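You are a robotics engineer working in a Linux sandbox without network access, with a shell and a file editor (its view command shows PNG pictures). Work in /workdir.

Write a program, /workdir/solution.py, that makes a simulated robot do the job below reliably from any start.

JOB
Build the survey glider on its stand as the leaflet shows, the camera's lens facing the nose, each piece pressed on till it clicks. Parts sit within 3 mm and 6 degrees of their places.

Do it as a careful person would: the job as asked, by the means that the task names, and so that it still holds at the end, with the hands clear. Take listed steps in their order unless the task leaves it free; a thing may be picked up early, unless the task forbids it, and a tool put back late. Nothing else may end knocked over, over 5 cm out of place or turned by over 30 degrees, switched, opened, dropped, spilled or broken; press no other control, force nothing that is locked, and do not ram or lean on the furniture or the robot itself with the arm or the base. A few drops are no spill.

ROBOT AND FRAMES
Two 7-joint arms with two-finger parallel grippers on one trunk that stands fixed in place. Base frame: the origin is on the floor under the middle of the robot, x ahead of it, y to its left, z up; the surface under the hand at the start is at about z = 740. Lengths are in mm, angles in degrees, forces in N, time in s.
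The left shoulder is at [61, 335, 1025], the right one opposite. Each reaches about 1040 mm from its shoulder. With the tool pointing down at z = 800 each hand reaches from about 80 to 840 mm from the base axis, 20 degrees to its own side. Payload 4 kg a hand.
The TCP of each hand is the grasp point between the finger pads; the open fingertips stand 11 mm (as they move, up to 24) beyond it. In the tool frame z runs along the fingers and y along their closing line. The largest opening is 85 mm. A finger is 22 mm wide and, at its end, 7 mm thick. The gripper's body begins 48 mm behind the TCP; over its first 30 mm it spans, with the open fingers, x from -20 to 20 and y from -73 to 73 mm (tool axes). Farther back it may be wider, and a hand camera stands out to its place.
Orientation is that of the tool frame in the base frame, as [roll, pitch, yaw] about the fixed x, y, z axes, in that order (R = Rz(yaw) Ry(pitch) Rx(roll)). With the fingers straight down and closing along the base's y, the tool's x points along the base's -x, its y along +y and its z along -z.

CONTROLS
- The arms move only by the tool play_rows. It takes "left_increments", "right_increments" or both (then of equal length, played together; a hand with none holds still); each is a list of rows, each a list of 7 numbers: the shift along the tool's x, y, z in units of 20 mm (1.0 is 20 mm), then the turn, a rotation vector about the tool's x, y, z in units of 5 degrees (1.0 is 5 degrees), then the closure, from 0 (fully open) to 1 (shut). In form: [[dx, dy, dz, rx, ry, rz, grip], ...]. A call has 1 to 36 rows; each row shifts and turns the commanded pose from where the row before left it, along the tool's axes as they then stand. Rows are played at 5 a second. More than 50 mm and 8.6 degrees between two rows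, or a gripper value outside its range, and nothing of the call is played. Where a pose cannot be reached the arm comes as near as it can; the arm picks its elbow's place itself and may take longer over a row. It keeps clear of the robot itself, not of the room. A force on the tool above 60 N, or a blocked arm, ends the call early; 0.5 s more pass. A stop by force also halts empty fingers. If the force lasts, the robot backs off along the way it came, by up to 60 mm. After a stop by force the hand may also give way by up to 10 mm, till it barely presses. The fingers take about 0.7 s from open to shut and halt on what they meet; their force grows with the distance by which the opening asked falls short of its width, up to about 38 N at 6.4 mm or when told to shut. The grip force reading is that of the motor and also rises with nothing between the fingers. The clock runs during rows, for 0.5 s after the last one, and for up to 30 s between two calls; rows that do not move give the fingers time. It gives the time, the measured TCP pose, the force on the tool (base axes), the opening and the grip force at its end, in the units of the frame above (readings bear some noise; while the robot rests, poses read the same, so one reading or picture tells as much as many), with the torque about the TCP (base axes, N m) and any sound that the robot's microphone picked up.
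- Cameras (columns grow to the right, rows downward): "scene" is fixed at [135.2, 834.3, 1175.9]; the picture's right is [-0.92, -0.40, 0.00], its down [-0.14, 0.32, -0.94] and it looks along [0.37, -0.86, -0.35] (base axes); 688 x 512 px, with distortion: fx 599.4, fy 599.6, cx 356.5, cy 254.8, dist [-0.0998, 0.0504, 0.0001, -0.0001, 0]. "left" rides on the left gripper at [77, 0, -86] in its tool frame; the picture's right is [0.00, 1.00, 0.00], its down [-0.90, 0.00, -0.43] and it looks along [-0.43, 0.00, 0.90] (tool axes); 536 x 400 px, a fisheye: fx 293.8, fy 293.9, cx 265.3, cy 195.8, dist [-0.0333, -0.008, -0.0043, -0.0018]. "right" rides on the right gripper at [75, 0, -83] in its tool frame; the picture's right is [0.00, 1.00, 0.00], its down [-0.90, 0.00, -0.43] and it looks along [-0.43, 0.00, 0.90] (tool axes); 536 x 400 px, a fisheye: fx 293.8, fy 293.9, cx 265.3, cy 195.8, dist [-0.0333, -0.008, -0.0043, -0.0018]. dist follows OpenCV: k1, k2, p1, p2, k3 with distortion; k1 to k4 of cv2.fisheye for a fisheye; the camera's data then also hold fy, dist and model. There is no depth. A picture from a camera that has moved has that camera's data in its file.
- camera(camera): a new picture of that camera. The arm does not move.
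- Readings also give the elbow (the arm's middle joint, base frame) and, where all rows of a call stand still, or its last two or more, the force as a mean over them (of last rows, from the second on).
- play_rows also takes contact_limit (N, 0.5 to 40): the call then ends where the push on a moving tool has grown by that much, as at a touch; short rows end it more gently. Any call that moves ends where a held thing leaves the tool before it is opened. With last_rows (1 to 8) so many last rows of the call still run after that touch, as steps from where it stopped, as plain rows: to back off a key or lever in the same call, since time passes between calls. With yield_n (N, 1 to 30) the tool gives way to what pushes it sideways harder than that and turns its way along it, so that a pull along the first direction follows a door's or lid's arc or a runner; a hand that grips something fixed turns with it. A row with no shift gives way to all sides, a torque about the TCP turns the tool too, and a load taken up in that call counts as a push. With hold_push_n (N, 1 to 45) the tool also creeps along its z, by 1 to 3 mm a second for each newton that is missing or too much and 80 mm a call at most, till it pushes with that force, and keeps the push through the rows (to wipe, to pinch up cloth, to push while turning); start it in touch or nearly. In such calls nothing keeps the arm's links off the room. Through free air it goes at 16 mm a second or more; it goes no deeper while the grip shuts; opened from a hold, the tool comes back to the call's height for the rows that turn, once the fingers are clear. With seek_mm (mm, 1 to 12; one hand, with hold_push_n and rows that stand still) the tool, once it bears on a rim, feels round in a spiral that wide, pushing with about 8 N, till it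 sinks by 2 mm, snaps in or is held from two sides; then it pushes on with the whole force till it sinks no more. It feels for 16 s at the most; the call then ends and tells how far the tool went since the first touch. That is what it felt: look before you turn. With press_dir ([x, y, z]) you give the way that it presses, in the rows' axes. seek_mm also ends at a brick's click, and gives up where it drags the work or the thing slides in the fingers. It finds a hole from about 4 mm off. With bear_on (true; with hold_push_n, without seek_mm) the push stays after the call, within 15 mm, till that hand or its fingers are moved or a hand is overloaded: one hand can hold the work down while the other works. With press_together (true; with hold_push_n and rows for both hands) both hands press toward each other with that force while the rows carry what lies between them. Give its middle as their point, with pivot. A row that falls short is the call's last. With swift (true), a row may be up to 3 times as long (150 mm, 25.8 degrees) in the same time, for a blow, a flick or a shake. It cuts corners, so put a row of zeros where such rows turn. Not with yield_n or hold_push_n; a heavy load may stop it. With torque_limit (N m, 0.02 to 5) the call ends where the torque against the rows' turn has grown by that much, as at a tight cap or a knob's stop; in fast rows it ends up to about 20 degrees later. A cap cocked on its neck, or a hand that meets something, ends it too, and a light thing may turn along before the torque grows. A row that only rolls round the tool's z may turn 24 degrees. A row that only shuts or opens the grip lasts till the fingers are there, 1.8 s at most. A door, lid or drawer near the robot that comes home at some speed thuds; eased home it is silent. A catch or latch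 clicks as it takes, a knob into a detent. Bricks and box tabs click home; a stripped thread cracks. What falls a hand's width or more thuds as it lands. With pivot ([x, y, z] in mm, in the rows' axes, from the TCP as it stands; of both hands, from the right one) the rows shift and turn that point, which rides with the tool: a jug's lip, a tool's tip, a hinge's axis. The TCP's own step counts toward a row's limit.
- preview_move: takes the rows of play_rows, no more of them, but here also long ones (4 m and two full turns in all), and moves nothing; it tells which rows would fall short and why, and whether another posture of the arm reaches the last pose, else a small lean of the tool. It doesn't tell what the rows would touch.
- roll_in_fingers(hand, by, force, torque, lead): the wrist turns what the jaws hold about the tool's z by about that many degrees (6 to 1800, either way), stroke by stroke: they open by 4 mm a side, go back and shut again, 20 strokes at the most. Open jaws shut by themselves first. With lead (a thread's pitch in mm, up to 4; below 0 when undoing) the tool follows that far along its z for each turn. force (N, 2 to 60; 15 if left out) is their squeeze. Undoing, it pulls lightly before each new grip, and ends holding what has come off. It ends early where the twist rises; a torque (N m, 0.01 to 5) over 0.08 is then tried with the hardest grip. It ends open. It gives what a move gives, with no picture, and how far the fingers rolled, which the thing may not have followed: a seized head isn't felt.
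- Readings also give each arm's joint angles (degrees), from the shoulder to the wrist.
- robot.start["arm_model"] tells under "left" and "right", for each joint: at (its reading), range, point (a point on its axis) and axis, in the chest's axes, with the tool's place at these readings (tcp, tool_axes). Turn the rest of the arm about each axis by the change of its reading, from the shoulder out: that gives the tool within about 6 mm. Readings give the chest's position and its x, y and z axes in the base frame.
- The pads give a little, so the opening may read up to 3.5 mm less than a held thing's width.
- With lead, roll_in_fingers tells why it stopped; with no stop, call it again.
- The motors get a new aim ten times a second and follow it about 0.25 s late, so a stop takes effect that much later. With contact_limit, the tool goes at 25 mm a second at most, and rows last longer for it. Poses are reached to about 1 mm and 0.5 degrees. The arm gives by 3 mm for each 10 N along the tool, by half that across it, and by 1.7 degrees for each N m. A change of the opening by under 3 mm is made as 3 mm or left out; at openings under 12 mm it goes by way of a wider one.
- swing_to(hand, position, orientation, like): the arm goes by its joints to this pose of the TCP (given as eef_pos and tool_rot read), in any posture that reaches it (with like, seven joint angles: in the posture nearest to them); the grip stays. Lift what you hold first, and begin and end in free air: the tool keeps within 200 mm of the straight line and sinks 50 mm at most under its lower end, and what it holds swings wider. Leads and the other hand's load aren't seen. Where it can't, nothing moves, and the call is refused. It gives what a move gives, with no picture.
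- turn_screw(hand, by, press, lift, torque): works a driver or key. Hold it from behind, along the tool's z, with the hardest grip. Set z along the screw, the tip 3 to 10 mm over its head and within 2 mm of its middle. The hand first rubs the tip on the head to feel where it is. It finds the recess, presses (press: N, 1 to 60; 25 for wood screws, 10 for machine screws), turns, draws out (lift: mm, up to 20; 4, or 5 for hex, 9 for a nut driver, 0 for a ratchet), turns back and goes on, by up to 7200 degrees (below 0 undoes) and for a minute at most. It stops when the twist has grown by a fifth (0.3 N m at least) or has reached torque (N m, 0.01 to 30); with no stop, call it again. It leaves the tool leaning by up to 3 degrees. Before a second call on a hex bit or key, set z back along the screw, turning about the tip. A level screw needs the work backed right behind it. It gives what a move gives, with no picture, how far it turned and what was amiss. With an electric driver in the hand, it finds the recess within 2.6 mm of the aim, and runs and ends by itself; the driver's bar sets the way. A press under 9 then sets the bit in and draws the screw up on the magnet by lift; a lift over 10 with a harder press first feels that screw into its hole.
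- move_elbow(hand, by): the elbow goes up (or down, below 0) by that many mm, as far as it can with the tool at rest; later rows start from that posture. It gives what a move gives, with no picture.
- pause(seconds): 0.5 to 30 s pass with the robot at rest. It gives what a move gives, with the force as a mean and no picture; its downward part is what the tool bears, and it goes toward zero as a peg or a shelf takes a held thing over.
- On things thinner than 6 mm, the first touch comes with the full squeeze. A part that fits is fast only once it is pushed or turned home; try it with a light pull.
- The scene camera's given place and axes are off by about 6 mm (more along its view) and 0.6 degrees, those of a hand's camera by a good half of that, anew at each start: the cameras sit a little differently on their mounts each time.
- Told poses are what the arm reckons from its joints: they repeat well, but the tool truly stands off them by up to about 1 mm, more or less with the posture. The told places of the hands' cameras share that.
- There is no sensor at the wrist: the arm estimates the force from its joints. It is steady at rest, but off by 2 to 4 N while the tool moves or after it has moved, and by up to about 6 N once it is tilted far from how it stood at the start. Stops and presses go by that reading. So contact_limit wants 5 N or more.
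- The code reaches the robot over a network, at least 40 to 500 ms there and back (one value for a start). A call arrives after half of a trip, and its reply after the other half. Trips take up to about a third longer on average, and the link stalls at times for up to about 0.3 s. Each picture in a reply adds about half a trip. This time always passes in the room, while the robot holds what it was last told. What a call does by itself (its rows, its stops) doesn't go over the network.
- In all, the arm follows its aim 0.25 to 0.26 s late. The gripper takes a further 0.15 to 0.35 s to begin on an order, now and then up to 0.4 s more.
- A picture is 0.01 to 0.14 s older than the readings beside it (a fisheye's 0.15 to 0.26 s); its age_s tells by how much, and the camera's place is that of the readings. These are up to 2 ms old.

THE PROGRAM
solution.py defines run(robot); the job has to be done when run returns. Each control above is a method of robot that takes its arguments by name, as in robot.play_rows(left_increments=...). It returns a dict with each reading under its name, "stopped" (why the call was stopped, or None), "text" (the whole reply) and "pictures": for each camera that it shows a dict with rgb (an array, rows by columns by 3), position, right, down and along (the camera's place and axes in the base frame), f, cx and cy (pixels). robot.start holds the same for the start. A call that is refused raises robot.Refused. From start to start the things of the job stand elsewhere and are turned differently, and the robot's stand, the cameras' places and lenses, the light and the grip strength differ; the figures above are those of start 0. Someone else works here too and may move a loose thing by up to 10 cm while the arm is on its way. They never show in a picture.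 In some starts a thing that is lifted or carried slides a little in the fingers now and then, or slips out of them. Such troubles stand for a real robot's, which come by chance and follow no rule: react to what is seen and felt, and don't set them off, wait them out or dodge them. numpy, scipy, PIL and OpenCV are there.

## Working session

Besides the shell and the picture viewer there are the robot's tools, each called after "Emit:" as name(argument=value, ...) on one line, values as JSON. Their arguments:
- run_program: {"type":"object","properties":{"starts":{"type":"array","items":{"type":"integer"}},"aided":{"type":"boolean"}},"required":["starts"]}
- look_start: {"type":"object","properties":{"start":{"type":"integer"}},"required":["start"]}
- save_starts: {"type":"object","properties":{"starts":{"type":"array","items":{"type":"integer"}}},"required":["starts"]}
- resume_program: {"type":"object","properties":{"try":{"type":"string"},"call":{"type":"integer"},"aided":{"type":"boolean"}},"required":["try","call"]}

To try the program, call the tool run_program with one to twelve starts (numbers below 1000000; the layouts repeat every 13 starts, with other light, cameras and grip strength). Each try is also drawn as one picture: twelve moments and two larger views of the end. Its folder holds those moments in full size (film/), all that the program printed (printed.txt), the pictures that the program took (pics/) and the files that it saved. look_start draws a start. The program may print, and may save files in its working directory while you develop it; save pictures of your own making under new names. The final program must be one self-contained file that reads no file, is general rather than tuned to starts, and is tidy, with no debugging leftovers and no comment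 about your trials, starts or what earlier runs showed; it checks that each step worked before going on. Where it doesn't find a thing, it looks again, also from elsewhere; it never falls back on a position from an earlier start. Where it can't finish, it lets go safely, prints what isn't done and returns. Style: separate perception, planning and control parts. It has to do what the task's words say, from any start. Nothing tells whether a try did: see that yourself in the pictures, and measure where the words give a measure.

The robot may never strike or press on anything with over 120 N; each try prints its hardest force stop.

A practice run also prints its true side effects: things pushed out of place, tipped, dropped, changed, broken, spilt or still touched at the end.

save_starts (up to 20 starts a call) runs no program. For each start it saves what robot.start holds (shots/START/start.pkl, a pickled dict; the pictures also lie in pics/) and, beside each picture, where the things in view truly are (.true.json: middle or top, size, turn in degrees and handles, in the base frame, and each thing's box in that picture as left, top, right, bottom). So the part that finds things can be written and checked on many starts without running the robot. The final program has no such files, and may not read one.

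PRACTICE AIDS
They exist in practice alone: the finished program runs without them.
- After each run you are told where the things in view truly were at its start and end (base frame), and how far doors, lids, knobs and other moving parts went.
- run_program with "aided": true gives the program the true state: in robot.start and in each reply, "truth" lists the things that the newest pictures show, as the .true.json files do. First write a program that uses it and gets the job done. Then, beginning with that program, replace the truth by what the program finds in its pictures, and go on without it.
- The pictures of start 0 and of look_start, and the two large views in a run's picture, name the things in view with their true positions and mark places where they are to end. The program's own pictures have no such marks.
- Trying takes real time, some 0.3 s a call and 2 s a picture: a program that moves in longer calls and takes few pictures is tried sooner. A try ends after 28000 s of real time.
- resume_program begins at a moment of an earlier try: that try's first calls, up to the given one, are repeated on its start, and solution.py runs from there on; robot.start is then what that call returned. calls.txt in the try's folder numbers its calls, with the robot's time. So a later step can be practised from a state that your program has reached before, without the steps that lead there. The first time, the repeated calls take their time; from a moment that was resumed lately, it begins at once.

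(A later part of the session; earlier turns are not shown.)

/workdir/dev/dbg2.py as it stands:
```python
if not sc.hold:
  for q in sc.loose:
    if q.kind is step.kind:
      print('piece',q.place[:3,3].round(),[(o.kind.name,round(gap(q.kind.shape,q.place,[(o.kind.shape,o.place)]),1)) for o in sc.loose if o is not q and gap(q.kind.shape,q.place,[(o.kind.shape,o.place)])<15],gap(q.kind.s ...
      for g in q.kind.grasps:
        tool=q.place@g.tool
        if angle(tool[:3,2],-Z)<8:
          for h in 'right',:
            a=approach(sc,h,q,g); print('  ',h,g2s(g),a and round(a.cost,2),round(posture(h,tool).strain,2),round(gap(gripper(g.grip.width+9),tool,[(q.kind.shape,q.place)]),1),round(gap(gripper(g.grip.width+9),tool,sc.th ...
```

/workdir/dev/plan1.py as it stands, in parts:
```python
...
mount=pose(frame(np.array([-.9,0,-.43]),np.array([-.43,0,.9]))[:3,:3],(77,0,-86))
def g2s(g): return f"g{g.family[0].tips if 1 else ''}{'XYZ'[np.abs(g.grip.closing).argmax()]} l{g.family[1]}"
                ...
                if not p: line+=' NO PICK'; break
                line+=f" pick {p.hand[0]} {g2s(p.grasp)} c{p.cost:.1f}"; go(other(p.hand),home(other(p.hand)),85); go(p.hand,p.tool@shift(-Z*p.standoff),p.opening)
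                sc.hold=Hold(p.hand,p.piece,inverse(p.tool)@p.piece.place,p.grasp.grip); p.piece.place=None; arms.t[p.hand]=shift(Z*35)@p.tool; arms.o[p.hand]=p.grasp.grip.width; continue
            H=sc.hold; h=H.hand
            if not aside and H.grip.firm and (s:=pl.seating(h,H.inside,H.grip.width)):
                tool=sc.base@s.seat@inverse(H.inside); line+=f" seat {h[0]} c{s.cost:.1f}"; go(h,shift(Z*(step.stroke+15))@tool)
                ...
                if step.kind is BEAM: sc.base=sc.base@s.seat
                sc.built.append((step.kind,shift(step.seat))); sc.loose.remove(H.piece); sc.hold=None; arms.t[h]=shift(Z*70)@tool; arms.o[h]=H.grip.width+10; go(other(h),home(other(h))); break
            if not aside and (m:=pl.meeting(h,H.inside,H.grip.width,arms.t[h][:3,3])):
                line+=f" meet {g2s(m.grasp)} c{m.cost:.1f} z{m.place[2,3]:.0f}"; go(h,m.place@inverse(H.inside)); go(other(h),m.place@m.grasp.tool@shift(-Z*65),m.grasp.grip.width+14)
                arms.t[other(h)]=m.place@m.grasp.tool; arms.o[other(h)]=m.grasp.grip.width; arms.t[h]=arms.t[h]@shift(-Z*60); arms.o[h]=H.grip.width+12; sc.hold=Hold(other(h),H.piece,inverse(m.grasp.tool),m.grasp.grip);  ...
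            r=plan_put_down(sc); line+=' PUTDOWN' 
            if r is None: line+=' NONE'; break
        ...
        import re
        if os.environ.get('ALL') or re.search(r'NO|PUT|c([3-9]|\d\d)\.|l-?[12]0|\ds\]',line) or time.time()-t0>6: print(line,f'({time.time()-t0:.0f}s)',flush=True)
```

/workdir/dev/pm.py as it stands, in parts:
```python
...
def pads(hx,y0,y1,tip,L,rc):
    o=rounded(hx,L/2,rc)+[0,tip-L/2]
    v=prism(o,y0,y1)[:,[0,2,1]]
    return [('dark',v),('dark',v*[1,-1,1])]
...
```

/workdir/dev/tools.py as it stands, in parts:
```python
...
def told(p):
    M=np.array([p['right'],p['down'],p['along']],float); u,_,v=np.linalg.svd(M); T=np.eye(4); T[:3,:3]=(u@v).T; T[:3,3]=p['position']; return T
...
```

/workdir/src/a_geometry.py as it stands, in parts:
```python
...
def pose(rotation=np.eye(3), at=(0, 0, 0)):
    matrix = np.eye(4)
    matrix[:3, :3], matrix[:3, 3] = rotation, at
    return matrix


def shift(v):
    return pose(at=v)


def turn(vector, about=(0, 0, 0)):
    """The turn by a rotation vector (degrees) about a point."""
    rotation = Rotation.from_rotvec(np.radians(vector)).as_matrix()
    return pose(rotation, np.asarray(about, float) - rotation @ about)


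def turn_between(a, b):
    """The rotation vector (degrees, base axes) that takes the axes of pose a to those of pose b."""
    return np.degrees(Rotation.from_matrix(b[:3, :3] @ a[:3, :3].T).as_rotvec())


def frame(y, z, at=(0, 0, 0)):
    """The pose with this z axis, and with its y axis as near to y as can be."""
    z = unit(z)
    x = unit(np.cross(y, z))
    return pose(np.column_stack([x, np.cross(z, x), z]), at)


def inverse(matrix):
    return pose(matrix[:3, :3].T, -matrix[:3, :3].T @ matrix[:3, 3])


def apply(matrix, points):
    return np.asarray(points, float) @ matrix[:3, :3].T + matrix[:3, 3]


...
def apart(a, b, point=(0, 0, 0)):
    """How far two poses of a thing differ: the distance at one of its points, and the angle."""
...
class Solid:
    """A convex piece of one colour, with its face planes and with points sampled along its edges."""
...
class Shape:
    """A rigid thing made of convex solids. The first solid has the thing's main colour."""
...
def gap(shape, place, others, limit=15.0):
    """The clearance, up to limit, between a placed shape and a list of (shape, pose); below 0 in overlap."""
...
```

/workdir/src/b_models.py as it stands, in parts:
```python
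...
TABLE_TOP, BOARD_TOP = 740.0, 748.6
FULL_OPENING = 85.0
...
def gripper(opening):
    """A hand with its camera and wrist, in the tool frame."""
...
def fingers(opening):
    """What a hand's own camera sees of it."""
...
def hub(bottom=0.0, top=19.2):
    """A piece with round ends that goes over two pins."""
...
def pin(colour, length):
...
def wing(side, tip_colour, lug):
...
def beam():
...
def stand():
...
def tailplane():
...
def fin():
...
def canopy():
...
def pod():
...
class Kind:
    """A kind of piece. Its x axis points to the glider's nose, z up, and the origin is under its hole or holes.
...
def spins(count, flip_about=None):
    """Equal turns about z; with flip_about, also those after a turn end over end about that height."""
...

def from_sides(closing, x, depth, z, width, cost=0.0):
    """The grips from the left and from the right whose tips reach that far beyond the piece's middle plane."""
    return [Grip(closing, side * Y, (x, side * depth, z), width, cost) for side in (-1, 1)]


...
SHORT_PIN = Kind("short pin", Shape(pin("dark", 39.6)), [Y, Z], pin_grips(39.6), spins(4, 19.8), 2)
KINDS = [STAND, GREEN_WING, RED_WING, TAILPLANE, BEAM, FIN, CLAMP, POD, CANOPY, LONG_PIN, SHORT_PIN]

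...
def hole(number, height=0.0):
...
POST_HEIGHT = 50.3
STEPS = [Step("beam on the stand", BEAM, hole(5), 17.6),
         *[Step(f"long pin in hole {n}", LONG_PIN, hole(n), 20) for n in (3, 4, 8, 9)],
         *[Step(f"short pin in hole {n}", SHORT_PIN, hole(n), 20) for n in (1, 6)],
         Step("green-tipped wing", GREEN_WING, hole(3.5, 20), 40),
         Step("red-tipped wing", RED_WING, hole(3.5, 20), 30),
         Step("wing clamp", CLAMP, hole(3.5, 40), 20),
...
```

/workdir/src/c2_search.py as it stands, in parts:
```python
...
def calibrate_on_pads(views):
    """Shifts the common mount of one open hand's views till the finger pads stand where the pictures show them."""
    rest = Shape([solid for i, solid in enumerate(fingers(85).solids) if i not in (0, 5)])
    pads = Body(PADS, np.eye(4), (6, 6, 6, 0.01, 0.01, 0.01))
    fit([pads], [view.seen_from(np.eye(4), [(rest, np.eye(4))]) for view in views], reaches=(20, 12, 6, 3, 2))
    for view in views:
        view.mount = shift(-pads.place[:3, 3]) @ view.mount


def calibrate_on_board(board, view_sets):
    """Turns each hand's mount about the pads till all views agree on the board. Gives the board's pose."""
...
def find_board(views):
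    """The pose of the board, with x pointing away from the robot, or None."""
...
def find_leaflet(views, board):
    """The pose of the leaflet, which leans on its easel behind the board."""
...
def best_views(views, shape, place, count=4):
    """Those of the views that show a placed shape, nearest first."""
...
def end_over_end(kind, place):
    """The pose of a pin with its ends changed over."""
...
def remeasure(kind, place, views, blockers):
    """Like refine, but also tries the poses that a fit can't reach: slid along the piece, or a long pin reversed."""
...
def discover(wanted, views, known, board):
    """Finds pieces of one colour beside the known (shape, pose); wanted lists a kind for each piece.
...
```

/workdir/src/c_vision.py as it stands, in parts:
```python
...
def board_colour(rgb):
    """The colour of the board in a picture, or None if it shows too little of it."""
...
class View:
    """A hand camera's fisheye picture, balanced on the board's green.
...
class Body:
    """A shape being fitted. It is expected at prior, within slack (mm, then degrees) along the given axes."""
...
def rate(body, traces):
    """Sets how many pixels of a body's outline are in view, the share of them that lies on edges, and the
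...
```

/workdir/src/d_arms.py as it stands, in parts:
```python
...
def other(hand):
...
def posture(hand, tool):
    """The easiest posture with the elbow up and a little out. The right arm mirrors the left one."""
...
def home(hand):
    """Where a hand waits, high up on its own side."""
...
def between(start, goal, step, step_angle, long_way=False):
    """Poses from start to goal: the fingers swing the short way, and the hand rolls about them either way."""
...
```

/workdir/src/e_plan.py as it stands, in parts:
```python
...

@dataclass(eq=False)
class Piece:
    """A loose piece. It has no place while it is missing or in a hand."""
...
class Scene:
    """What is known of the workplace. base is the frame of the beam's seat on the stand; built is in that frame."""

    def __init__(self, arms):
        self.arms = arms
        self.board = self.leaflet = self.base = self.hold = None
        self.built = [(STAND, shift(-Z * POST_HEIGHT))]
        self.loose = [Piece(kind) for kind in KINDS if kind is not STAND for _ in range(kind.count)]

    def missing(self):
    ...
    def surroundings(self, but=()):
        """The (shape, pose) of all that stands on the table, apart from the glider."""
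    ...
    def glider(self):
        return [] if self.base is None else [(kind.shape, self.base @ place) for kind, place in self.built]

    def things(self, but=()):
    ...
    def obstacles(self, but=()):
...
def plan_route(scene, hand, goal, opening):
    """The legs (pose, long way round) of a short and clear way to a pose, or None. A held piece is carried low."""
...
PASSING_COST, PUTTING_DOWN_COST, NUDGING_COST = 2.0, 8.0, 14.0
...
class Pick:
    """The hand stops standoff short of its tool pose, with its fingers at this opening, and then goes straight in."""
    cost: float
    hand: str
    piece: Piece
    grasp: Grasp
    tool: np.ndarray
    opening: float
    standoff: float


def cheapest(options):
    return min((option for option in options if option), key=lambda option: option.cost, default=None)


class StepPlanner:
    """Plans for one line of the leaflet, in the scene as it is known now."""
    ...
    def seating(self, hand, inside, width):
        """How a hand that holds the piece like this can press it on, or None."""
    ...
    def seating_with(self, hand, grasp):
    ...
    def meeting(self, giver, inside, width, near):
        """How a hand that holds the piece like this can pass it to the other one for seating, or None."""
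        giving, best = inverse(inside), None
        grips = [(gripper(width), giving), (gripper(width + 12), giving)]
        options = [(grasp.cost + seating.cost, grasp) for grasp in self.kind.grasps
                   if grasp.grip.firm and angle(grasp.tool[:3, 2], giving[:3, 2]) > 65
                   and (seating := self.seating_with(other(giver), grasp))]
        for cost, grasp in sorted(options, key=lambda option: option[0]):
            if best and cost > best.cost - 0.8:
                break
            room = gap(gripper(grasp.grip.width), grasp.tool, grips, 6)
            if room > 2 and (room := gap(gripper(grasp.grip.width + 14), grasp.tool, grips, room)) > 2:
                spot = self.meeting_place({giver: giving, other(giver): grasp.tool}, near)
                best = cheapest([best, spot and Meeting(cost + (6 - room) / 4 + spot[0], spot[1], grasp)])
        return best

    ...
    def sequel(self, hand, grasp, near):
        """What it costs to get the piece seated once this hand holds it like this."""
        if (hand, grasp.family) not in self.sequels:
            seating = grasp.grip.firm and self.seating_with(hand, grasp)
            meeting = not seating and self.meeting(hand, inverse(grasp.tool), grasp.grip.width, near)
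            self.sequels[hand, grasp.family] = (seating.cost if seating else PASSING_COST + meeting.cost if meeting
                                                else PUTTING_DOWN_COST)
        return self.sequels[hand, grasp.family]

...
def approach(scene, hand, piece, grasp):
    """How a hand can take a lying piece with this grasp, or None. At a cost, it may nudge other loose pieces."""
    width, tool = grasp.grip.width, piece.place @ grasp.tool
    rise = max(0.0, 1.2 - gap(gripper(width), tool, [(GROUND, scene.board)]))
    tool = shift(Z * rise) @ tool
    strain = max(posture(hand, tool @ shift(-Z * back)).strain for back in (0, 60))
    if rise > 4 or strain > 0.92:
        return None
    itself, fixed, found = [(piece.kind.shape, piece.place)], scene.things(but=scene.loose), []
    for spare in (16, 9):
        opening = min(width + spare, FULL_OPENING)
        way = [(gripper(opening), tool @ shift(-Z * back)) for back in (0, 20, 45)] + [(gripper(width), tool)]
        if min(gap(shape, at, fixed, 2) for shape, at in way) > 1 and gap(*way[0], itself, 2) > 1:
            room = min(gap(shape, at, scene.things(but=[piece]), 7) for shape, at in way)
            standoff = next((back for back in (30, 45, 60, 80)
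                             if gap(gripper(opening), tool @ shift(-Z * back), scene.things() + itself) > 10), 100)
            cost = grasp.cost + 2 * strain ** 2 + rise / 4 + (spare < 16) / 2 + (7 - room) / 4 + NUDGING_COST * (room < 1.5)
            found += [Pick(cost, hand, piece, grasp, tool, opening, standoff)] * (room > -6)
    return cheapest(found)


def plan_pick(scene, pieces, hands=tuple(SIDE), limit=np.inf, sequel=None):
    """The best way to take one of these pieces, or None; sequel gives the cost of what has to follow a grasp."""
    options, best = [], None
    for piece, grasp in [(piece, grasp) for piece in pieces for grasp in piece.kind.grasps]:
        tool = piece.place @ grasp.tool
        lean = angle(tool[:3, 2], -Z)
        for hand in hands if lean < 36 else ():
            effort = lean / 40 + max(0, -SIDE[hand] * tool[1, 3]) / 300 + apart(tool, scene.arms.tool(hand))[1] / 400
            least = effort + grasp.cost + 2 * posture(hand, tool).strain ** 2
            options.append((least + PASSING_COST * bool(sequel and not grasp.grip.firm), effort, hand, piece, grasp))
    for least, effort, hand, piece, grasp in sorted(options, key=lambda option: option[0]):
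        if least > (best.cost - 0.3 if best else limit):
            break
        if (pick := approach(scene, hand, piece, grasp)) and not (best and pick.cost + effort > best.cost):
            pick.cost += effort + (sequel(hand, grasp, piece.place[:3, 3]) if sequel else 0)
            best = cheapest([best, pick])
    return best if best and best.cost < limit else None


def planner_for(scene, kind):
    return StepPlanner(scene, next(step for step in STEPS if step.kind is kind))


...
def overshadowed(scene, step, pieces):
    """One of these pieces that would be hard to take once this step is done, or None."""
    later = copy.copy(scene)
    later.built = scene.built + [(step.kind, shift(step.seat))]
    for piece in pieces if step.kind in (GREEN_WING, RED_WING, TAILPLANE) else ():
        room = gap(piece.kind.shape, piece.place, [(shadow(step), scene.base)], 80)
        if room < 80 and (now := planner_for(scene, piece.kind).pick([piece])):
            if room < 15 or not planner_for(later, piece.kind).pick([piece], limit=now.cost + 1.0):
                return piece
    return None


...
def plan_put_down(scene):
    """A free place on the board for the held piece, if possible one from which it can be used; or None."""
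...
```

```bash
cd /workdir; export OMP_NUM_THREADS=1; python3 - <<'E'
import re
s=open('src/b_models.py').read()
a=s.index('@dataclass(eq=False)\nclass Grip'); b=s.index('@dataclass(eq=False)\nclass Grasp')
s=s[:a]+'''SHIFTING, PASSING, PRESSING = range(3)


@dataclass(eq=False)
class Grip:
    """A way to hold a piece, in the piece's frame: the closing line, the way the fingers point and the spot
    between their tips. use is the most that the grip is good for."""
    use: int
    closing: np.ndarray
    pointing: np.ndarray
    tips: tuple
    width: float
    cost: float = 0.0


'''+s[b:]
a=s.index('def from_sides'); b=s.index('KINDS = [')
s=s[:a]+'''def from_sides(use, closing, x, depth, z, width, cost=0.0):
    """The grips from the left and from the right whose tips reach that far beyond the piece's middle plane."""
    return [Grip(use, closing, side * Y, (x, side * depth, z), width, cost) for side in (-1, 1)]


def beam_grips():
    grips = [Grip(PRESSING, Y, -Z, (x, 0, 4), 18.6, cost) for x, cost in ((5, 0), (-15, 0.3), (25, 0.3))]
    for x in (-45, 60):
        grips += [Grip(PASSING, Y, -Z, (x, 0, 4), 18.6), Grip(PASSING, Y, Z, (x, 0, 15), 18.6),
                  *from_sides(PASSING, Z, x, 5.5, 9.5, 19)]
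    return grips


def wing_grips(side):
    return [Grip(PRESSING, X, -Z, (0, side * 6, 4), 38.6), Grip(PRESSING, X, -Z, (0, side * 11, 4), 38.6, 0.4),
            Grip(SHIFTING, X, -Z, (-2.5, side * 75, 1.5), 50), Grip(PASSING, X, Z, (-2.5, side * 75, 12), 50)]


def pin_grips(length):
    return [Grip(PRESSING, Y, -Z, (0, 0, 23), 11.8), Grip(PRESSING, Y, -Z, (4, 0, 23), 11.8, 0.3),
            Grip(PASSING, X, -Y, (0, -4.5, 5), 11.8), Grip(PASSING, X, -Y, (0, -4.5, 1), 11.8, 0.3),
            Grip(PASSING, Y, Z, (0, 0, 16.5), 11.8),
            *[Grip(SHIFTING, X, -Y, (0, -4.5, z), 11.8) for z in (34, length - 5)],
            *[Grip(SHIFTING, Z, -Y, (x, -4, length / 2), length, 0.3 + abs(x) / 8) for x in (0, 8, -8)]]


STAND = Kind("stand", Shape(stand()), [Z], [], spins(2))
BEAM = Kind("beam", Shape(beam()), [Z, Y, -Y, -Z], beam_grips())
GREEN_WING = Kind("green-tipped wing", Shape(wing(-1, "green", (0, 9.8))), [Z, (0, -0.04, -1)], wing_grips(-1))
RED_WING = Kind("red-tipped wing", Shape(wing(1, "red", (9.8, 19.6))), [Z, (0, 0.04, -1)], wing_grips(1))
TAILPLANE = Kind("tailplane", Shape(tailplane()), [Z, (0, 0.24, -1), (0, -0.24, -1)],
                 [Grip(PRESSING, Y, -Z, (0, 0, 8.5), 18.6), Grip(PRESSING, X, -Z, (0, 0, 4), 38.6, 1.2),
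                  Grip(PASSING, X, Z, (0, 0, 14), 38.6)])
FIN = Kind("fin", Shape(fin()), [(0, 1, -0.125), (0, -1, -0.125), Z],
           [Grip(PRESSING, Y, -Z, (0, 0, 5), 18.6), Grip(PRESSING, Y, -Z, (-3, 0, 21.5), 5.4, 0.3),
            *from_sides(PASSING, X, 0, 6.5, 7, 38.6), *from_sides(SHIFTING, Z, -12, 3, 34.8, 69.7, 0.5)])
CLAMP = Kind("wing clamp", Shape([Solid("orange", hub())]), [Z, Y],
             [Grip(PRESSING, Y, -Z, (0, 0, 4), 18.6), Grip(PRESSING, X, -Z, (0, 0, 4), 38.6, 1.2),
              Grip(PASSING, X, -Y, (0, -6, 6), 38.6), Grip(SHIFTING, Z, -Y, (0, -6, 9.6), 19.2)], spins(2, 9.6))
POD = Kind("camera pod", Shape(pod()), [Z, Y, -Y, X, -Z],
           [Grip(PRESSING, Y, -Z, (0, 0, 5), 25.8), Grip(PRESSING, Y, -Z, (0, 0, 15), 25.8, 0.6),
            Grip(SHIFTING, X, -Z, (3.75, 0, 8), 35.5), Grip(PASSING, X, Z, (3.75, 0, 24), 35.5),
            Grip(PASSING, Y, Z, (0, 0, 10), 25.8, 0.5), Grip(PASSING, Y, -X, (-9, 0, -1), 25.8),
            Grip(SHIFTING, Z, -X, (-9, 0, 14.7), 28.7), *from_sides(PASSING, X, 3.75, 7, 12, 35.5),
            *from_sides(SHIFTING, Z, 0, 8, 14.7, 28.7)])
CANOPY = Kind("canopy", Shape(canopy()), [(0, 1, -0.05), Z, -Z],
              [Grip(PRESSING, Y, -Z, (0, 0, 3), 23.2), Grip(PRESSING, Y, -Z, (0, 0, 7), 23.2, 0.3),
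               Grip(PASSING, X, -Y, (0, -7, 7), 39.2), Grip(SHIFTING, Z, -Y, (0, -7, 14.3), 28.7, 0.5),
               Grip(PASSING, X, Z, (0, 0, 17), 39.2)], spins(2))
LONG_PIN = Kind("long pin", Shape(pin("blue", 59.6)), [(0, 1, -0.038), Z, -Z], pin_grips(59.6), spins(4), 4)
SHORT_PIN = Kind("short pin", Shape(pin("dark", 39.6)), [Y, Z], pin_grips(39.6), spins(4, 19.8), 2)
'''+s[b:]
open('src/b_models.py','w').write(s)
s=open('src/e_plan.py').read()
s=s.replace("if grasp.grip.firm and angle","if grasp.grip.use == PRESSING and angle")
s=s.replace('''            seating = grasp.grip.firm and self.seating_with(hand, grasp)
            meeting = not seating and self.meeting(hand, inverse(grasp.tool), grasp.grip.width, near)
''','''            seating = grasp.grip.use == PRESSING and self.seating_with(hand, grasp)
            meeting = not seating and grasp.grip.use != SHIFTING and self.meeting(hand, inverse(grasp.tool), grasp.grip.width, near)
''')
s=s.replace("options.append((least + PASSING_COST * bool(sequel and not grasp.grip.firm), effort, hand, piece, grasp))",
"least += (PUTTING_DOWN_COST, PASSING_COST, 0)[grasp.grip.use] if sequel else 0\n            options.append((least, effort, hand, piece, grasp))")
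open('src/e_plan.py','w').write(s)
s=open('dev/plan1.py').read().replace("H.grip.firm","H.grip.use==PRESSING").replace("if not aside and (m:=","if not aside and H.grip.use and (m:=")
s=s.replace("r=plan_put_down(sc);","_p=StepPlanner.pick\n            def pp(self,pcs,*a,**k):\n                r=_p(self,pcs,*a,**k)\n                if r is None and os.environ.get('PD'): print('fail',pcs[0].place.round(2)[:3].tolist(),(lambda q:q and (q.cost,g2s(q.grasp)))(_p(self,pcs)))\n                return r\n            StepPlanner.pick=pp; r=plan_put_down(sc); StepPlanner.pick=_p;")
open('dev/plan1.py','w').write(s)
E
PD=1 timeout 100 python3 dev/plan1.py 4 2>&1 | head -12 | cut -c1-250
```

```text
== start 4
fail [[-0.0, -0.04, -1.0, 424.41], [-1.0, 0.0, 0.0, -36.11], [0.0, 1.0, -0.04, 756.45]] (8.056707740575552, 'g(0, -4.5, 5)X l0')
fail [[-0.0, -0.04, -1.0, 454.28], [-1.0, 0.0, 0.0, -306.12], [0.0, 1.0, -0.04, 756.48]] (8.13678338632811, 'g(0, -4.5, 5)X l0')
fail [[-1.0, 0.0, 0.0, 454.53], [0.0, 0.04, 1.0, -245.9], [0.0, 1.0, -0.04, 756.48]] (8.279461565956495, 'g(0, -4.5, 5)X l0')
fail [[1.0, 0.0, -0.0, 454.56], [-0.0, -0.04, -1.0, -186.35], [-0.0, 1.0, -0.04, 756.47]] (8.27938259591351, 'g(0, -4.5, 5)X l0')
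fail [[-1.0, 0.0, 0.0, 454.52], [0.0, 0.04, 1.0, -275.9], [0.0, 1.0, -0.04, 756.48]] (8.279461565956495, 'g(0, -4.5, 5)X l0')
fail [[1.0, 0.0, -0.0, 454.54], [-0.0, -0.04, -1.0, -216.35], [-0.0, 1.0, -0.04, 756.47]] (8.27938259591351, 'g(0, -4.5, 5)X l0')
fail [[-1.0, 0.0, 0.0, 454.5], [0.0, 0.04, 1.0, -305.9], [0.0, 1.0, -0.04, 756.48]] (8.279461565956495, 'g(0, -4.5, 5)X l0')
fail [[1.0, 0.0, -0.0, 454.53], [-0.0, -0.04, -1.0, -246.35], [-0.0, 1.0, -0.04, 756.48]] (8.27938259591351, 'g(0, -4.5, 5)X l0')
fail [[-1.0, 0.0, 0.0, 454.49], [0.0, 0.04, 1.0, -335.9], [0.0, 1.0, -0.04, 756.49]] (8.279461565956495, 'g(0, -4.5, 34)X l0')
fail [[1.0, 0.0, -0.0, 454.52], [-0.0, -0.04, -1.0, -276.35], [-0.0, 1.0, -0.04, 756.48]] (8.27938259591351, 'g(0, -4.5, 5)X l0')
fail [[-0.71, 0.03, 0.71, 403.43], [0.71, 0.03, 0.71, -327.16], [-0.0, 1.0, -0.04, 756.49]] (8.391980519709875, 'g(0, -4.5, 5)X l0')
```

```bash
cd /workdir; export OMP_NUM_THREADS=1; python3 - <<'E'
s=open('src/e_plan.py').read()
s=s.replace("next(step for step in STEPS if step.kind is kind))","next(step for step in scene.to_do if step.kind is kind))")
s=s.replace("        self.built = [(STAND, shift(-Z * POST_HEIGHT))]\n","        self.built, self.to_do = [(STAND, shift(-Z * POST_HEIGHT))], list(STEPS)\n")
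open('src/e_plan.py','w').write(s)
s=open('dev/plan1.py').read().replace("sc.built.append(","sc.to_do.remove(step); sc.built.append(").replace("c([3-9]|","c([5-9]|")
open('dev/plan1.py','w').write(s)
E
(timeout 560 python3 dev/plan1.py 1 2 3 > /tmp/p1.txt 2>&1 & timeout 560 python3 dev/plan1.py 4 5 6 > /tmp/p2.txt 2>&1; wait); cat /tmp/p1.txt /tmp/p2.txt | sed 's/ \[1\]//g; s/ \[2\]//g; s/ l0//g' | cut -c1-220
```

```text
== start 1
long pin in hole 8 pick r g(0, -4.5, 34)X c8.0 PUTDOWN pick r g(0, -4.5, 5)X c2.3 meet g(0, 0, 23)Y c0.2 z827 seat l c0.0 v0.0 (4s)
long pin in hole 9 ASIDE short pin pick r g(0, -4.5, 5)X c0.1 PUTDOWN pick r g(0, -4.5, 5)X c3.7 meet g(0, 0, 23)Y c0.2 z827 seat l c0.0 v0.0 (5s)
green-tipped wing  ASIDE canopy pick l g(0, -7, 7)X c0.2 PUTDOWN pick l g(0, -6, 4)X c0.3 seat l c0.0 v0.1 (2s)
red-tipped wing    ASIDE tailplane pick r g(0, 0, 8.5)Y c0.2 PUTDOWN pick r g(0, 6, 4)X c1.2 seat r c0.9 v0.1 (1s)
== start 2
long pin in hole 8 pick r g(0, -4.5, 5)X c3.6 meet g(0, 0, 23)Y l20 c1.4 z829 seat l c0.3 v0.0 [1L] (1s)
long pin in hole 9 pick r g(0, -4.5, 5)X l-10 c5.6 meet g(4, 0, 23)Y l20 c2.3 z823 seat l c1.2 v0.0 (2s)
short pin in hole  pick r g(0, -4.5, 5)X c2.9 meet g(0, 0, 23)Y l10 c0.6 z835 seat l c0.2 v0.0 (1s)
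green-tipped wing  ASIDE camera pod pick l g(0, 0, 5)Y c0.1 PUTDOWN ASIDE canopy pick l g(0, -7, 7)X c0.3 PUTDOWN pick l g(0, -6, 4)X c0.4 seat l c0.0 v0.0 (2s)
red-tipped wing    ASIDE tailplane pick r g(0, 0, 8.5)Y c0.3 PUTDOWN pick r g(0, 6, 4)X l10 c2.0 seat r c1.1 v0.0 (2s)
tailplane          pick r g(0, 0, 8.5)Y l20 c1.7 seat r c0.3 v0.0 (1s)
fin                pick l g(0, -6.5, 7)X l-10 c4.9 meet g(0, 0, 5)Y l-10 c1.9 z877 seat r c0.9 [2L] v0.0 (8s)
camera pod         pick l g(0, 0, 5)Y l-10 c1.0 seat l c0.3 v0.0 (1s)
== start 3
long pin in hole 9 pick r g(0, -4.5, 5)X l-20 c5.6 meet g(0, 0, 23)Y l-10 c1.0 z820 seat l c0.2 v0.1 (2s)
green-tipped wing  ASIDE camera pod pick l g(3.75, 0, 8)X c0.1 PUTDOWN pick l g(0, -6, 4)X c0.0 seat l c0.0 v0.0 (2s)
camera pod         pick l g(0, 0, 5)Y l-20 c1.7 seat l c0.3 v0.0 (1s)
== start 4
long pin in hole 8 pick r g(0, -4.5, 34)X l10 c9.0 PUTDOWN pick r g(0, -4.5, 5)X c2.4 meet g(0, 0, 23)Y c0.3 z827 seat l c0.0 v0.0 (2s)
long pin in hole 9 pick r g(8, -4, 29.8)Z c9.7 PUTDOWN pick r g(0, -4.5, 5)X c2.5 meet g(0, 0, 23)Y c0.2 z827 seat l c0.0 v0.0 (3s)
short pin in hole  pick r g(8, -4, 19.8)Z c10.6 PUTDOWN pick r g(0, -4.5, 5)X c2.5 meet g(0, 0, 23)Y c0.2 z862 seat l c0.0 v0.0 (3s)
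green-tipped wing  ASIDE fin pick l g(0, -6.5, 7)X c0.2 PUTDOWN pick l g(0, -6, 4)X c0.3 seat l c0.0 v0.0 (2s)
canopy             pick l g(0, -7, 7)X l-10 c3.0 meet g(0, 0, 3)Y c0.4 z837 seat r c0.0 v0.0 (2s)
== start 5
long pin in hole 9 pick r g(0, -4.5, 1)X l-20 c5.4 meet g(0, 0, 23)Y c0.5 z824 seat l c0.0 v0.0 (2s)
short pin in hole  pick r g(0, -4.5, 1)X l-10 c4.3 meet g(0, 0, 23)Y c0.4 z833 seat l c0.0 v0.0 (2s)
green-tipped wing  ASIDE wing clamp pick l g(0, 0, 4)Y c0.1 PUTDOWN ASIDE camera pod pick l g(0, 0, 5)Y c0.1 PUTDOWN pick l g(0, -6, 4)X c0.2 seat l c0.0 v0.0 [3] [3] (3s)
== start 6
red-tipped wing    ASIDE tailplane pick r g(0, 0, 8.5)Y c0.3 PUTDOWN pick l g(0, 6, 4)X c1.0 seat l c0.9 v0.0 (2s)
wing clamp         pick l g(0, 0, 4)Y l-20 c2.0 seat l c0.3 v0.0 (1s)
camera pod         pick l g(0, 0, 5)Y l-10 c0.9 seat l c0.2 [3] v0.0 (1s)
```

```bash
cd /workdir; export OMP_NUM_THREADS=1; cat > src/f_control.py <<'E'

# ======================================================================================================
# Control: the arms and the cameras
# ======================================================================================================

class Mishap(Exception):
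    """Something did not go as planned; the step can be tried again."""


class Slip(Mishap):
    """The held piece has left the fingers."""


class Rig:
    """Moves the two arms and keeps their latest readings."""

    def __init__(self, robot):
        self.robot, self.reading = robot, robot.start
        self.aim = {hand: self.tool(hand) for hand in SIDE}
        self.closure = dict.fromkeys(SIDE, 0.0)

    def tool(self, hand):
        rotation = Rotation.from_euler("xyz", self.reading[f"{hand}_tool_rot"], degrees=True)
        return pose(rotation.as_matrix(), self.reading[f"{hand}_eef_pos"])

    def opening(self, hand):
        return float(self.reading[f"{hand}_grip_width"])

    def joints(self, hand):
        return np.array(self.reading[f"{hand}_joint angles"])

    def rows(self, hand, poses):
        steps = [inverse(a) @ b for a, b in zip(poses, poses[1:])]
        return [[*map(float, step[:3, 3] / 20), *map(float, turn_between(np.eye(4), step) / 5), self.closure[hand]]
                for step in steps]

    def still(self, hand, count):
        return [[0.0] * 6 + [self.closure[hand]] for _ in range(count)]

    def play(self, hand, rows, **options):
        """Plays rows, and tells whether all of them ran."""
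        for first in range(0, len(rows), 36):
            self.reading = self.robot.play_rows(**{f"{hand}_increments": rows[first:first + 36]}, **options)
            if self.reading["stopped"] or "out of reach" in self.reading["text"]:
                self.aim[hand] = self.tool(hand)
                if "left the tool" in (self.reading["stopped"] or ""):
                    raise Slip("the piece has slipped out of the fingers")
                return False
        return True

    def move(self, hand, goal, step=40.0, long_way=False, **options):
        """Goes straight to a pose, and tells whether it got there."""
        poses = between(self.aim[hand], goal, step, min(8.0, step / 3), long_way)
        self.play(hand, self.rows(hand, poses) + self.still(hand, 2), **options)
        tool = self.tool(hand)
        distance, twist = apart(tool, goal)
        arrived = distance < 4 and twist < 3
        followed = arrived and not self.reading["stopped"]
        self.aim[hand] = between(goal, tool, distance / 1.9 + 1e-6, 90)[1] if followed else tool
        return arrived

    def swing(self, hand, goal):
        """Goes by the joints to a pose in free air, in the easiest posture, and tells whether it got there."""
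        orientation = Rotation.from_matrix(goal[:3, :3]).as_euler("xyz", degrees=True)
        try:
            self.reading = self.robot.swing_to(hand=hand, position=goal[:3, 3].tolist(), orientation=orientation.tolist(),
                                               like=posture(hand, goal).joints.tolist())
        except self.robot.Refused:
            return False
        self.aim[hand] = self.tool(hand)
        return apart(self.tool(hand), goal)[0] < 10

    def order_opening(self, hand, opening):
        """Has the fingers go to an opening during the next rows; 0 grips with the whole force."""
        self.closure[hand] = float(np.clip(1 - opening / FULL_OPENING, 0, 1))

    def set_opening(self, hand, opening):
        self.order_opening(hand, opening)
        self.play(hand, self.still(hand, 3))

    def press(self, hand, direction, force, seek=None):
        """Presses along a direction, with seek first feeling round for the hole. Tells whether it clicked."""
        options = {"hold_push_n": force, "press_dir": (direction @ self.tool(hand)[:3, :3]).tolist()}
        if seek:
            self.play(hand, self.still(hand, 5), seek_mm=seek, **options)
        else:
            self.play(hand, self.still(hand, 14), **options)
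        heard = self.reading["text"]
        self.play(hand, self.still(hand, 1))
        self.aim[hand] = self.tool(hand)
        return bool(re.search("heard:.*(snap|click)", heard + "\n" + self.reading["text"]))


class Eyes:
    """Takes views with the hand cameras, and keeps what is known of these."""

    def __init__(self, rig):
        self.rig = rig
        self.told = {hand: inverse(rig.tool(hand)) @ self.camera(rig.reading["pictures"][hand]) for hand in SIDE}
        self.mount, self.green = dict(self.told), dict.fromkeys(SIDE, BOARD_GREEN)

    @staticmethod
    def camera(picture):
        return frame(picture["down"], picture["along"], picture["position"])

    def view(self, hand, picture=None):
        rig = self.rig
        picture = picture or rig.robot.camera(camera=hand)["pictures"][hand]
        green = board_colour(picture["rgb"])
        self.green[hand] = self.green[hand] if green is None else green
        hands = [(fingers(rig.opening(hand)), rig.tool(hand)), (gripper(rig.opening(other(hand))), rig.tool(other(hand)))]
        return View(picture, self.camera(picture) @ inverse(self.told[hand]), self.mount[hand], self.green[hand], hands)

    def calibrate(self, views):
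        """Finds the true mounts from each hand's views, taken with open fingers. Gives the board's pose, or None."""
        for hand in SIDE:
            calibrate_on_pads(views[hand])
        board = find_board(views["left"] + views["right"])
        if board is not None:
            board = calibrate_on_board(board, list(views.values()))
            self.mount = {hand: views[hand][0].mount for hand in SIDE}
        return board
E
cat > src/c3_measure.py <<'E'


# ======================================================================================================
# Perception: measuring a held or seated piece
# ======================================================================================================

OTHER_ARM_SLACK = (2, 2, 2, 0.25, 0.25, 0.25)


def support_in(body, view):
    """The share of a fitted body's outline that lies on edges in one of its views; 1 if that shows too little."""
    part, traces = copy.copy(body), [trace for trace in body.traces or () if trace.view is view]
    if traces:
        rate(part, traces)
    return part.support if traces and part.seen > 60 else 1.0


def held_body(kind, tool, inside, views, blockers):
    """The fitted body of a piece in the fingers of a hand. It can slide and tip only along the pads."""
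    def fitted(start):
        body = Body(kind.shape, tool @ start, (5, 0.8, 5, 2, 10, 4), tool[:3, :3], apply(inverse(start), 15 * Z))
        fit([body], views, blockers, reaches=(10, 5, 3, 2))
        return body

    best = fitted(inside)
    for slide in (shift(8 * X), shift(-8 * X), shift(8 * Z), turn(15 * Y, 15 * Z), turn(-15 * Y, 15 * Z)):
        if best.support < 0.6:
            rival = fitted(slide @ inside)
            best = rival if rival.evidence > best.evidence + 8 else best
    return best


def reversed_pin(body, views, blockers):
    """The body of a long pin with its ends changed over, if the collar fits better that way; else None."""
    rival = Body(body.shape, end_over_end(LONG_PIN, body.place), (1, 1, 1, 1, 1, 1))
    fit([rival], views, blockers, reaches=(3, 2))
    return rival if rival.evidence > body.evidence + 12 else None


@functools.lru_cache(None)
def assembly(parts):
    """One shape for some (kind, seat), in the beam's frame."""
    return Shape([Solid(solid.colour, solid.corners + seat, 3 if solid.radius > 60 else 2)
                  for kind, seat in parts for solid in kind.shape.solids])


def glider_body(built, base):
    """The stand with all that is built on it, to be fitted. It stands level on the board."""
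    level = frame(base[:3, 1], Z, (*base[:2, 3], BOARD_TOP + POST_HEIGHT))
    return Body(assembly(tuple(built)), level, (8, 8, 1.5, 0.4, 0.4, 3), pivot=(0, 0, 0))


def seated_body(step, place, views, blockers):
    """The fitted body of a piece that should sit at a pose, but may stand anywhere up its stroke."""
    best = None
    for height in np.arange(0, step.stroke + 5, 7):
        if best is None or best.support < 0.6:
            body = Body(step.kind.shape, shift(height * Z) @ place, (2, 2, 5, 2, 2, 4), pivot=(0, 0, 0))
            fit([body], views, blockers, reaches=(8, 4, 3, 2))
            best = body if best is None or body.evidence > best.evidence + 8 else best
    return best
E
python3 - <<'E'
s=open('/workdir/src/e_plan.py').read()
s=s.replace("[(STAND, shift(-Z * POST_HEIGHT))], list(STEPS)","[(STAND, (0, 0, -POST_HEIGHT))], list(STEPS)")
s=s.replace("[(kind.shape, self.base @ place) for kind, place in self.built]","[(kind.shape, self.base @ shift(seat)) for kind, seat in self.built]")
s=s.replace("[(step.kind, shift(step.seat))]","[(step.kind, step.seat)]")
s=s.replace("base is the frame of the beam's seat on the stand; built is in that frame.","base is the beam's frame on the stand; built lists (kind, seat) in that frame.")
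s=s.replace('''            standoff = next((back for back in (30, 45, 60, 80)
                             if gap(gripper(opening), tool @ shift(-Z * back), scene.things() + itself) > 10), 100)
''','')
s=s.replace("[Pick(cost, hand, piece, grasp, tool, opening, standoff)]","[Pick(cost, hand, piece, grasp, tool, opening)]")
s=s.replace('''    """The hand stops standoff short of its tool pose, with its fingers at this opening, and then goes straight in."""
''','''    """The hand goes to the tool pose along its fingers, with these at this opening."""
''').replace("    opening: float\n    standoff: float\n","    opening: float\n")
s=s.replace('''def cheapest(options):''','''def backed_off(tool, opening, things):
    """The nearest pose back along the fingers at which they are clear of all things, as if they were shut too."""
    poses = [tool @ shift(-Z * back) for back in range(30, 101, 10)]
    return next((at for at in poses if all(gap(gripper(o), at, things) > 11 for o in (0, opening))), poses[-1])


def cheapest(options):''')
open('/workdir/src/e_plan.py','w').write(s)
s=open('/workdir/dev/plan1.py').read().replace("sc.built.append((step.kind,shift(step.seat)))","sc.built.append((step.kind,step.seat))").replace("p.tool@shift(-Z*p.standoff)","backed_off(p.tool,p.opening,sc.things())")
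open('/workdir/dev/plan1.py','w').write(s)
E
cat > src/g_job.py <<'E'


# ======================================================================================================
# The job
# ======================================================================================================

PRESS_FORCE = 30.0
SURVEY_STATIONS = [(560, 340), (450, 220), (570, 100), (440, -10)]


class GiveUp(Exception):
    """The job can't be finished."""


class Mover:
    """Takes the hands through the scene."""

    def __init__(self, robot):
        self.rig = Rig(robot)
        self.eyes, self.scene = Eyes(self.rig), Scene(self.rig)

    def holds(self, hand):
        return bool(self.scene.hold) and self.scene.hold.hand == hand

    def go(self, hand, goal, step=40.0, **options):
        """One straight move, which has to arrive, and with the held piece."""
        arrived = self.rig.move(hand, goal, step, **options)
        if self.scene.hold and self.rig.opening(self.scene.hold.hand) < 1.5:
            raise Slip("the fingers are empty")
        if not arrived:
            raise Mishap(f"the {hand} hand did not get where it should")

    def travel(self, hand, goal, opening=None):
        """Goes to a pose by a clear way, and brings empty fingers to an opening."""
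        rig, widest = self.rig, max(self.rig.opening(hand), opening or 0)
        legs = plan_route(self.scene, hand, goal, widest)
        if legs is None and not self.holds(other(hand)) and not self.parked(other(hand)):
            self.park(other(hand))
            legs = plan_route(self.scene, hand, goal, widest)
        if legs is None:
            raise Mishap(f"there is no clear way for the {hand} hand")
        for leg, long_way in legs:
            if opening and gap(gripper(widest), rig.tool(hand), self.scene.obstacles() + self.scene.hand(other(hand))) > 8:
                rig.order_opening(hand, opening)
            self.go(hand, leg, long_way=long_way)
        if opening and abs(rig.opening(hand) - opening) > 4:
            rig.set_opening(hand, opening)

    def parked(self, hand):
        return apart(self.rig.tool(hand), home(hand))[0] < 15

    def park(self, hand):
        """Takes an empty hand home, and its arm back to the easy posture."""
        rig = self.rig
        if not self.parked(hand):
            legs = plan_route(self.scene, hand, home(hand), rig.opening(hand))
            if legs is None or not all(rig.move(hand, leg, long_way=long_way) for leg, long_way in legs):
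                self.rise(hand, 1030)
        if not self.parked(hand) or np.abs(rig.joints(hand) - posture(hand, home(hand)).joints).max() > 35:
            rig.swing(hand, home(hand))
        if not self.parked(hand):
            raise Mishap(f"the {hand} hand can't get home")

    def rise(self, hand, height):
        tool = self.rig.tool(hand)
        self.rig.move(hand, shift(Z * max(0, height - tool[2, 3])) @ tool)


class Finder(Mover):
    """Finds out where things are, and keeps track of them."""

    def __init__(self, robot):
        super().__init__(robot)
        self.false_finds, self.last_sighting = [], np.zeros(3)

    def survey(self):
        """Brings the hands home, calibrates the cameras and finds the board, the leaflet and the kit."""
        rig, eyes, scene = self.rig, self.eyes, self.scene
        views = {hand: [eyes.view(hand, rig.reading["pictures"][hand])] for hand in SIDE}
        for hand in SIDE:
            self.rise(hand, 1070)
        for hand in ("right", "left", "right"):
            if not self.parked(hand) and not rig.swing(hand, home(hand)):
                rig.move(hand, home(hand))
        for aside in (0, 70):
            for hand in SIDE:
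                for x, y in SURVEY_STATIONS:
                    rig.move(hand, pose(home(hand)[:3, :3], (x - aside, (y + aside) * SIDE[hand], 1040 + aside / 2)))
                    views[hand].append(eyes.view(hand))
                rig.move(hand, home(hand))
            scene.board = eyes.calibrate(views)
            if scene.board is not None:
                scene.leaflet = find_leaflet(views["left"] + views["right"], scene.board)
                return self.identify(views["left"] + views["right"], 0.42)
        raise GiveUp("the board is nowhere to be seen")

    def identify(self, views, least_support):
        """Looks for the stand and the pieces, where these are missing, in some views."""
        scene = self.scene
        if scene.base is None:
            for _, stand_body in discover([STAND], views, scene.things(), scene.board):
                bodies = [glider_body(scene.built, stand_body.place @ twin) for twin in STAND.twins]
                for body in bodies:
                    fit([body], best_views(views, body.shape, body.place), scene.surroundings())
                best = max(bodies, key=lambda body: body.evidence)
                scene.base = best.place if best.support > least_support - 0.1 else None
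        for _, group in itertools.groupby(scene.missing(), lambda piece: piece.kind.colour):
            group = list(group)
            for kind, body in discover([piece.kind for piece in group], views, scene.things() + self.false_finds, scene.board):
                if body.support > least_support:
                    next(piece for piece in group if piece.kind is kind and piece.place is None).place = body.place

    def search(self):
        """Looks for what is missing from more and more places, first near where it was last seen."""
        scene, views = self.scene, []
        for height, spots in ((260, ((50, 310), (-40, 190), (50, 70), (-40, -40))),
                              (190, ((-70, 330), (70, 210), (-70, 90), (70, -30), (-30, -190)))):
            stations = [(hand, pose(home(hand)[:3, :3], np.minimum(apply(scene.board, (x, y * SIDE[hand], height)), (620, 999, 1040))))
                        for hand in SIDE for x, y in spots]
            stations.sort(key=lambda station: np.linalg.norm(apply(station[1], (-60, 0, height)) - self.last_sighting))
            for index, (hand, tool) in enumerate(stations):
                if scene.base is not None and not scene.missing():
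                    return
                self.park(other(hand))
                if plan_route(scene, hand, tool, FULL_OPENING):
                    self.travel(hand, tool, FULL_OPENING)
                    views.append(self.eyes.view(hand))
                if index == len(stations) - 1:
                    self.identify(views, 0.42)
                elif len(views) > 1:
                    self.identify(views[-3:], 0.62)

    def track(self, target, views):
        """Measures a lying piece and its neighbours again. Raises a Mishap if one of them is no longer there."""
        scene, expected = self.scene, target.place
        near = [piece for piece in scene.loose if piece.place is not None
                and gap(piece.kind.shape, piece.place, [(target.kind.shape, expected)], 60) < 60]
        for piece in sorted(near, key=lambda piece: piece is not target):
            body = remeasure(piece.kind, piece.place, views, scene.things(but=[piece]))
            support = min(body.support, support_in(body, views[-1]) + 0.1)
            if support > 0.52 and body.seen > 60:
                piece.place = body.place
            elif piece is target or support < 0.25 and body.seen > 150:
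                self.last_sighting, piece.place = piece.place[:3, 3], None
                self.identify(views[-1:], 0.55)
                if piece.place is None:
                    self.false_finds += [(piece.kind.shape, expected)] * (piece is target)
                    raise Mishap(f"the {piece.kind.name} is no longer where it was seen")

    def sight_held(self, views, with_glider=False):
        """Measures the held piece, and the glider if asked, as the first view's camera sees them. Gives its pose."""
        scene, hold = self.scene, self.scene.hold
        kind, tool = hold.piece.kind, self.rig.tool(hold.hand)
        own = min(views, key=lambda view: apart(view.tool, tool)[0])
        first = held_body(kind, own.tool, hold.inside, [own], scene.things())
        body = Body(kind.shape, first.place, (5, 0.8 if own is views[0] else 2, 5, 2, 10, 4), first.axes, first.pivot)
        bodies = [body, glider_body(scene.built, scene.base)] if with_glider else [body]
        blockers = scene.surroundings() if with_glider else scene.things()
        if len(views) > 1:
            fit(bodies, views, blockers, reaches=(12, 6, 3, 2), loose=[(views[1:], OTHER_ARM_SLACK)])
        body = body if len(views) > 1 else first
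        if kind is LONG_PIN and (rival := reversed_pin(body, views, scene.things())):
            hold.inside = inverse(own.tool) @ rival.place
            hold.grip = dataclasses.replace(hold.grip, use=SHIFTING)
            raise Mishap("the pin is held the wrong way round")
        if with_glider and bodies[1].support < 0.3:
            scene.base = None
            raise Mishap("the stand is no longer where it was seen")
        if body.support > 0.35:
            hold.inside = self.eyes.mount[hold.hand] @ inverse(own.camera) @ body.place
        elif len(views) > 1:
            hold.grip = dataclasses.replace(hold.grip, use=SHIFTING)
            raise Mishap(f"the {kind.name} doesn't sit in the fingers as it should")
        scene.base = bodies[1].place if with_glider else scene.base
        return body.place

    def sight_seated(self, step, seat, hand):
        """The pose in the beam's frame of a piece that has been let go on its seat, or None if it isn't there."""
        scene, views = self.scene, [self.eyes.view(hand), self.eyes.view(other(hand))]
        glider = glider_body(scene.built, scene.base)
        fit([glider], views, scene.surroundings() + [(step.kind.shape, scene.base @ seat)], loose=[(views[1:], OTHER_ARM_SLACK)])
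        scene.base = glider.place
        body = seated_body(step, scene.base @ seat, views, scene.things())
        return inverse(scene.base) @ body.place if body.support > 0.4 else None


class Builder(Finder):
    """Builds the glider."""

    def __init__(self, robot):
        super().__init__(robot)
        self.moved_aside = []

    def build(self):
        self.survey()
        while self.scene.to_do:
            self.carry_out(self.scene.to_do[0])

    def carry_out(self, step):
        """Does whatever brings a step nearer, in the scene as it is, till its piece is seated."""
        scene, mishaps = self.scene, 0
        for _ in range(40):
            try:
                self.advance(step)
            except Mishap as mishap:
                print(f"{step.name}: {mishap}")
                mishaps += 1
                self.recover(mishap)
            if step not in scene.to_do:
                return print(f"{step.name}: done")
            if mishaps > 9:
                break
        raise GiveUp(f"{step.name}: too many tries")

    def advance(self, step):
        scene, hold, planner = self.scene, self.scene.hold, StepPlanner(self.scene, step)
        if not hold:
            return self.fetch(step)
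        wanted = hold.piece.kind is step.kind and scene.base is not None and not hold.piece in self.moved_aside[-1:] * self.clearing
        tool = self.rig.tool(hold.hand)
        if wanted and hold.grip.use == PRESSING and (seating := planner.seating(hold.hand, hold.inside, hold.grip.width)):
            return self.seat(step, seating.seat)
        if wanted and hold.grip.use != SHIFTING and (meeting := planner.meeting(hold.hand, hold.inside, hold.grip.width, tool[:3, 3])):
            return self.hand_over(meeting)
        return self.put_down()
E
echo
```

```text
(no output)
```

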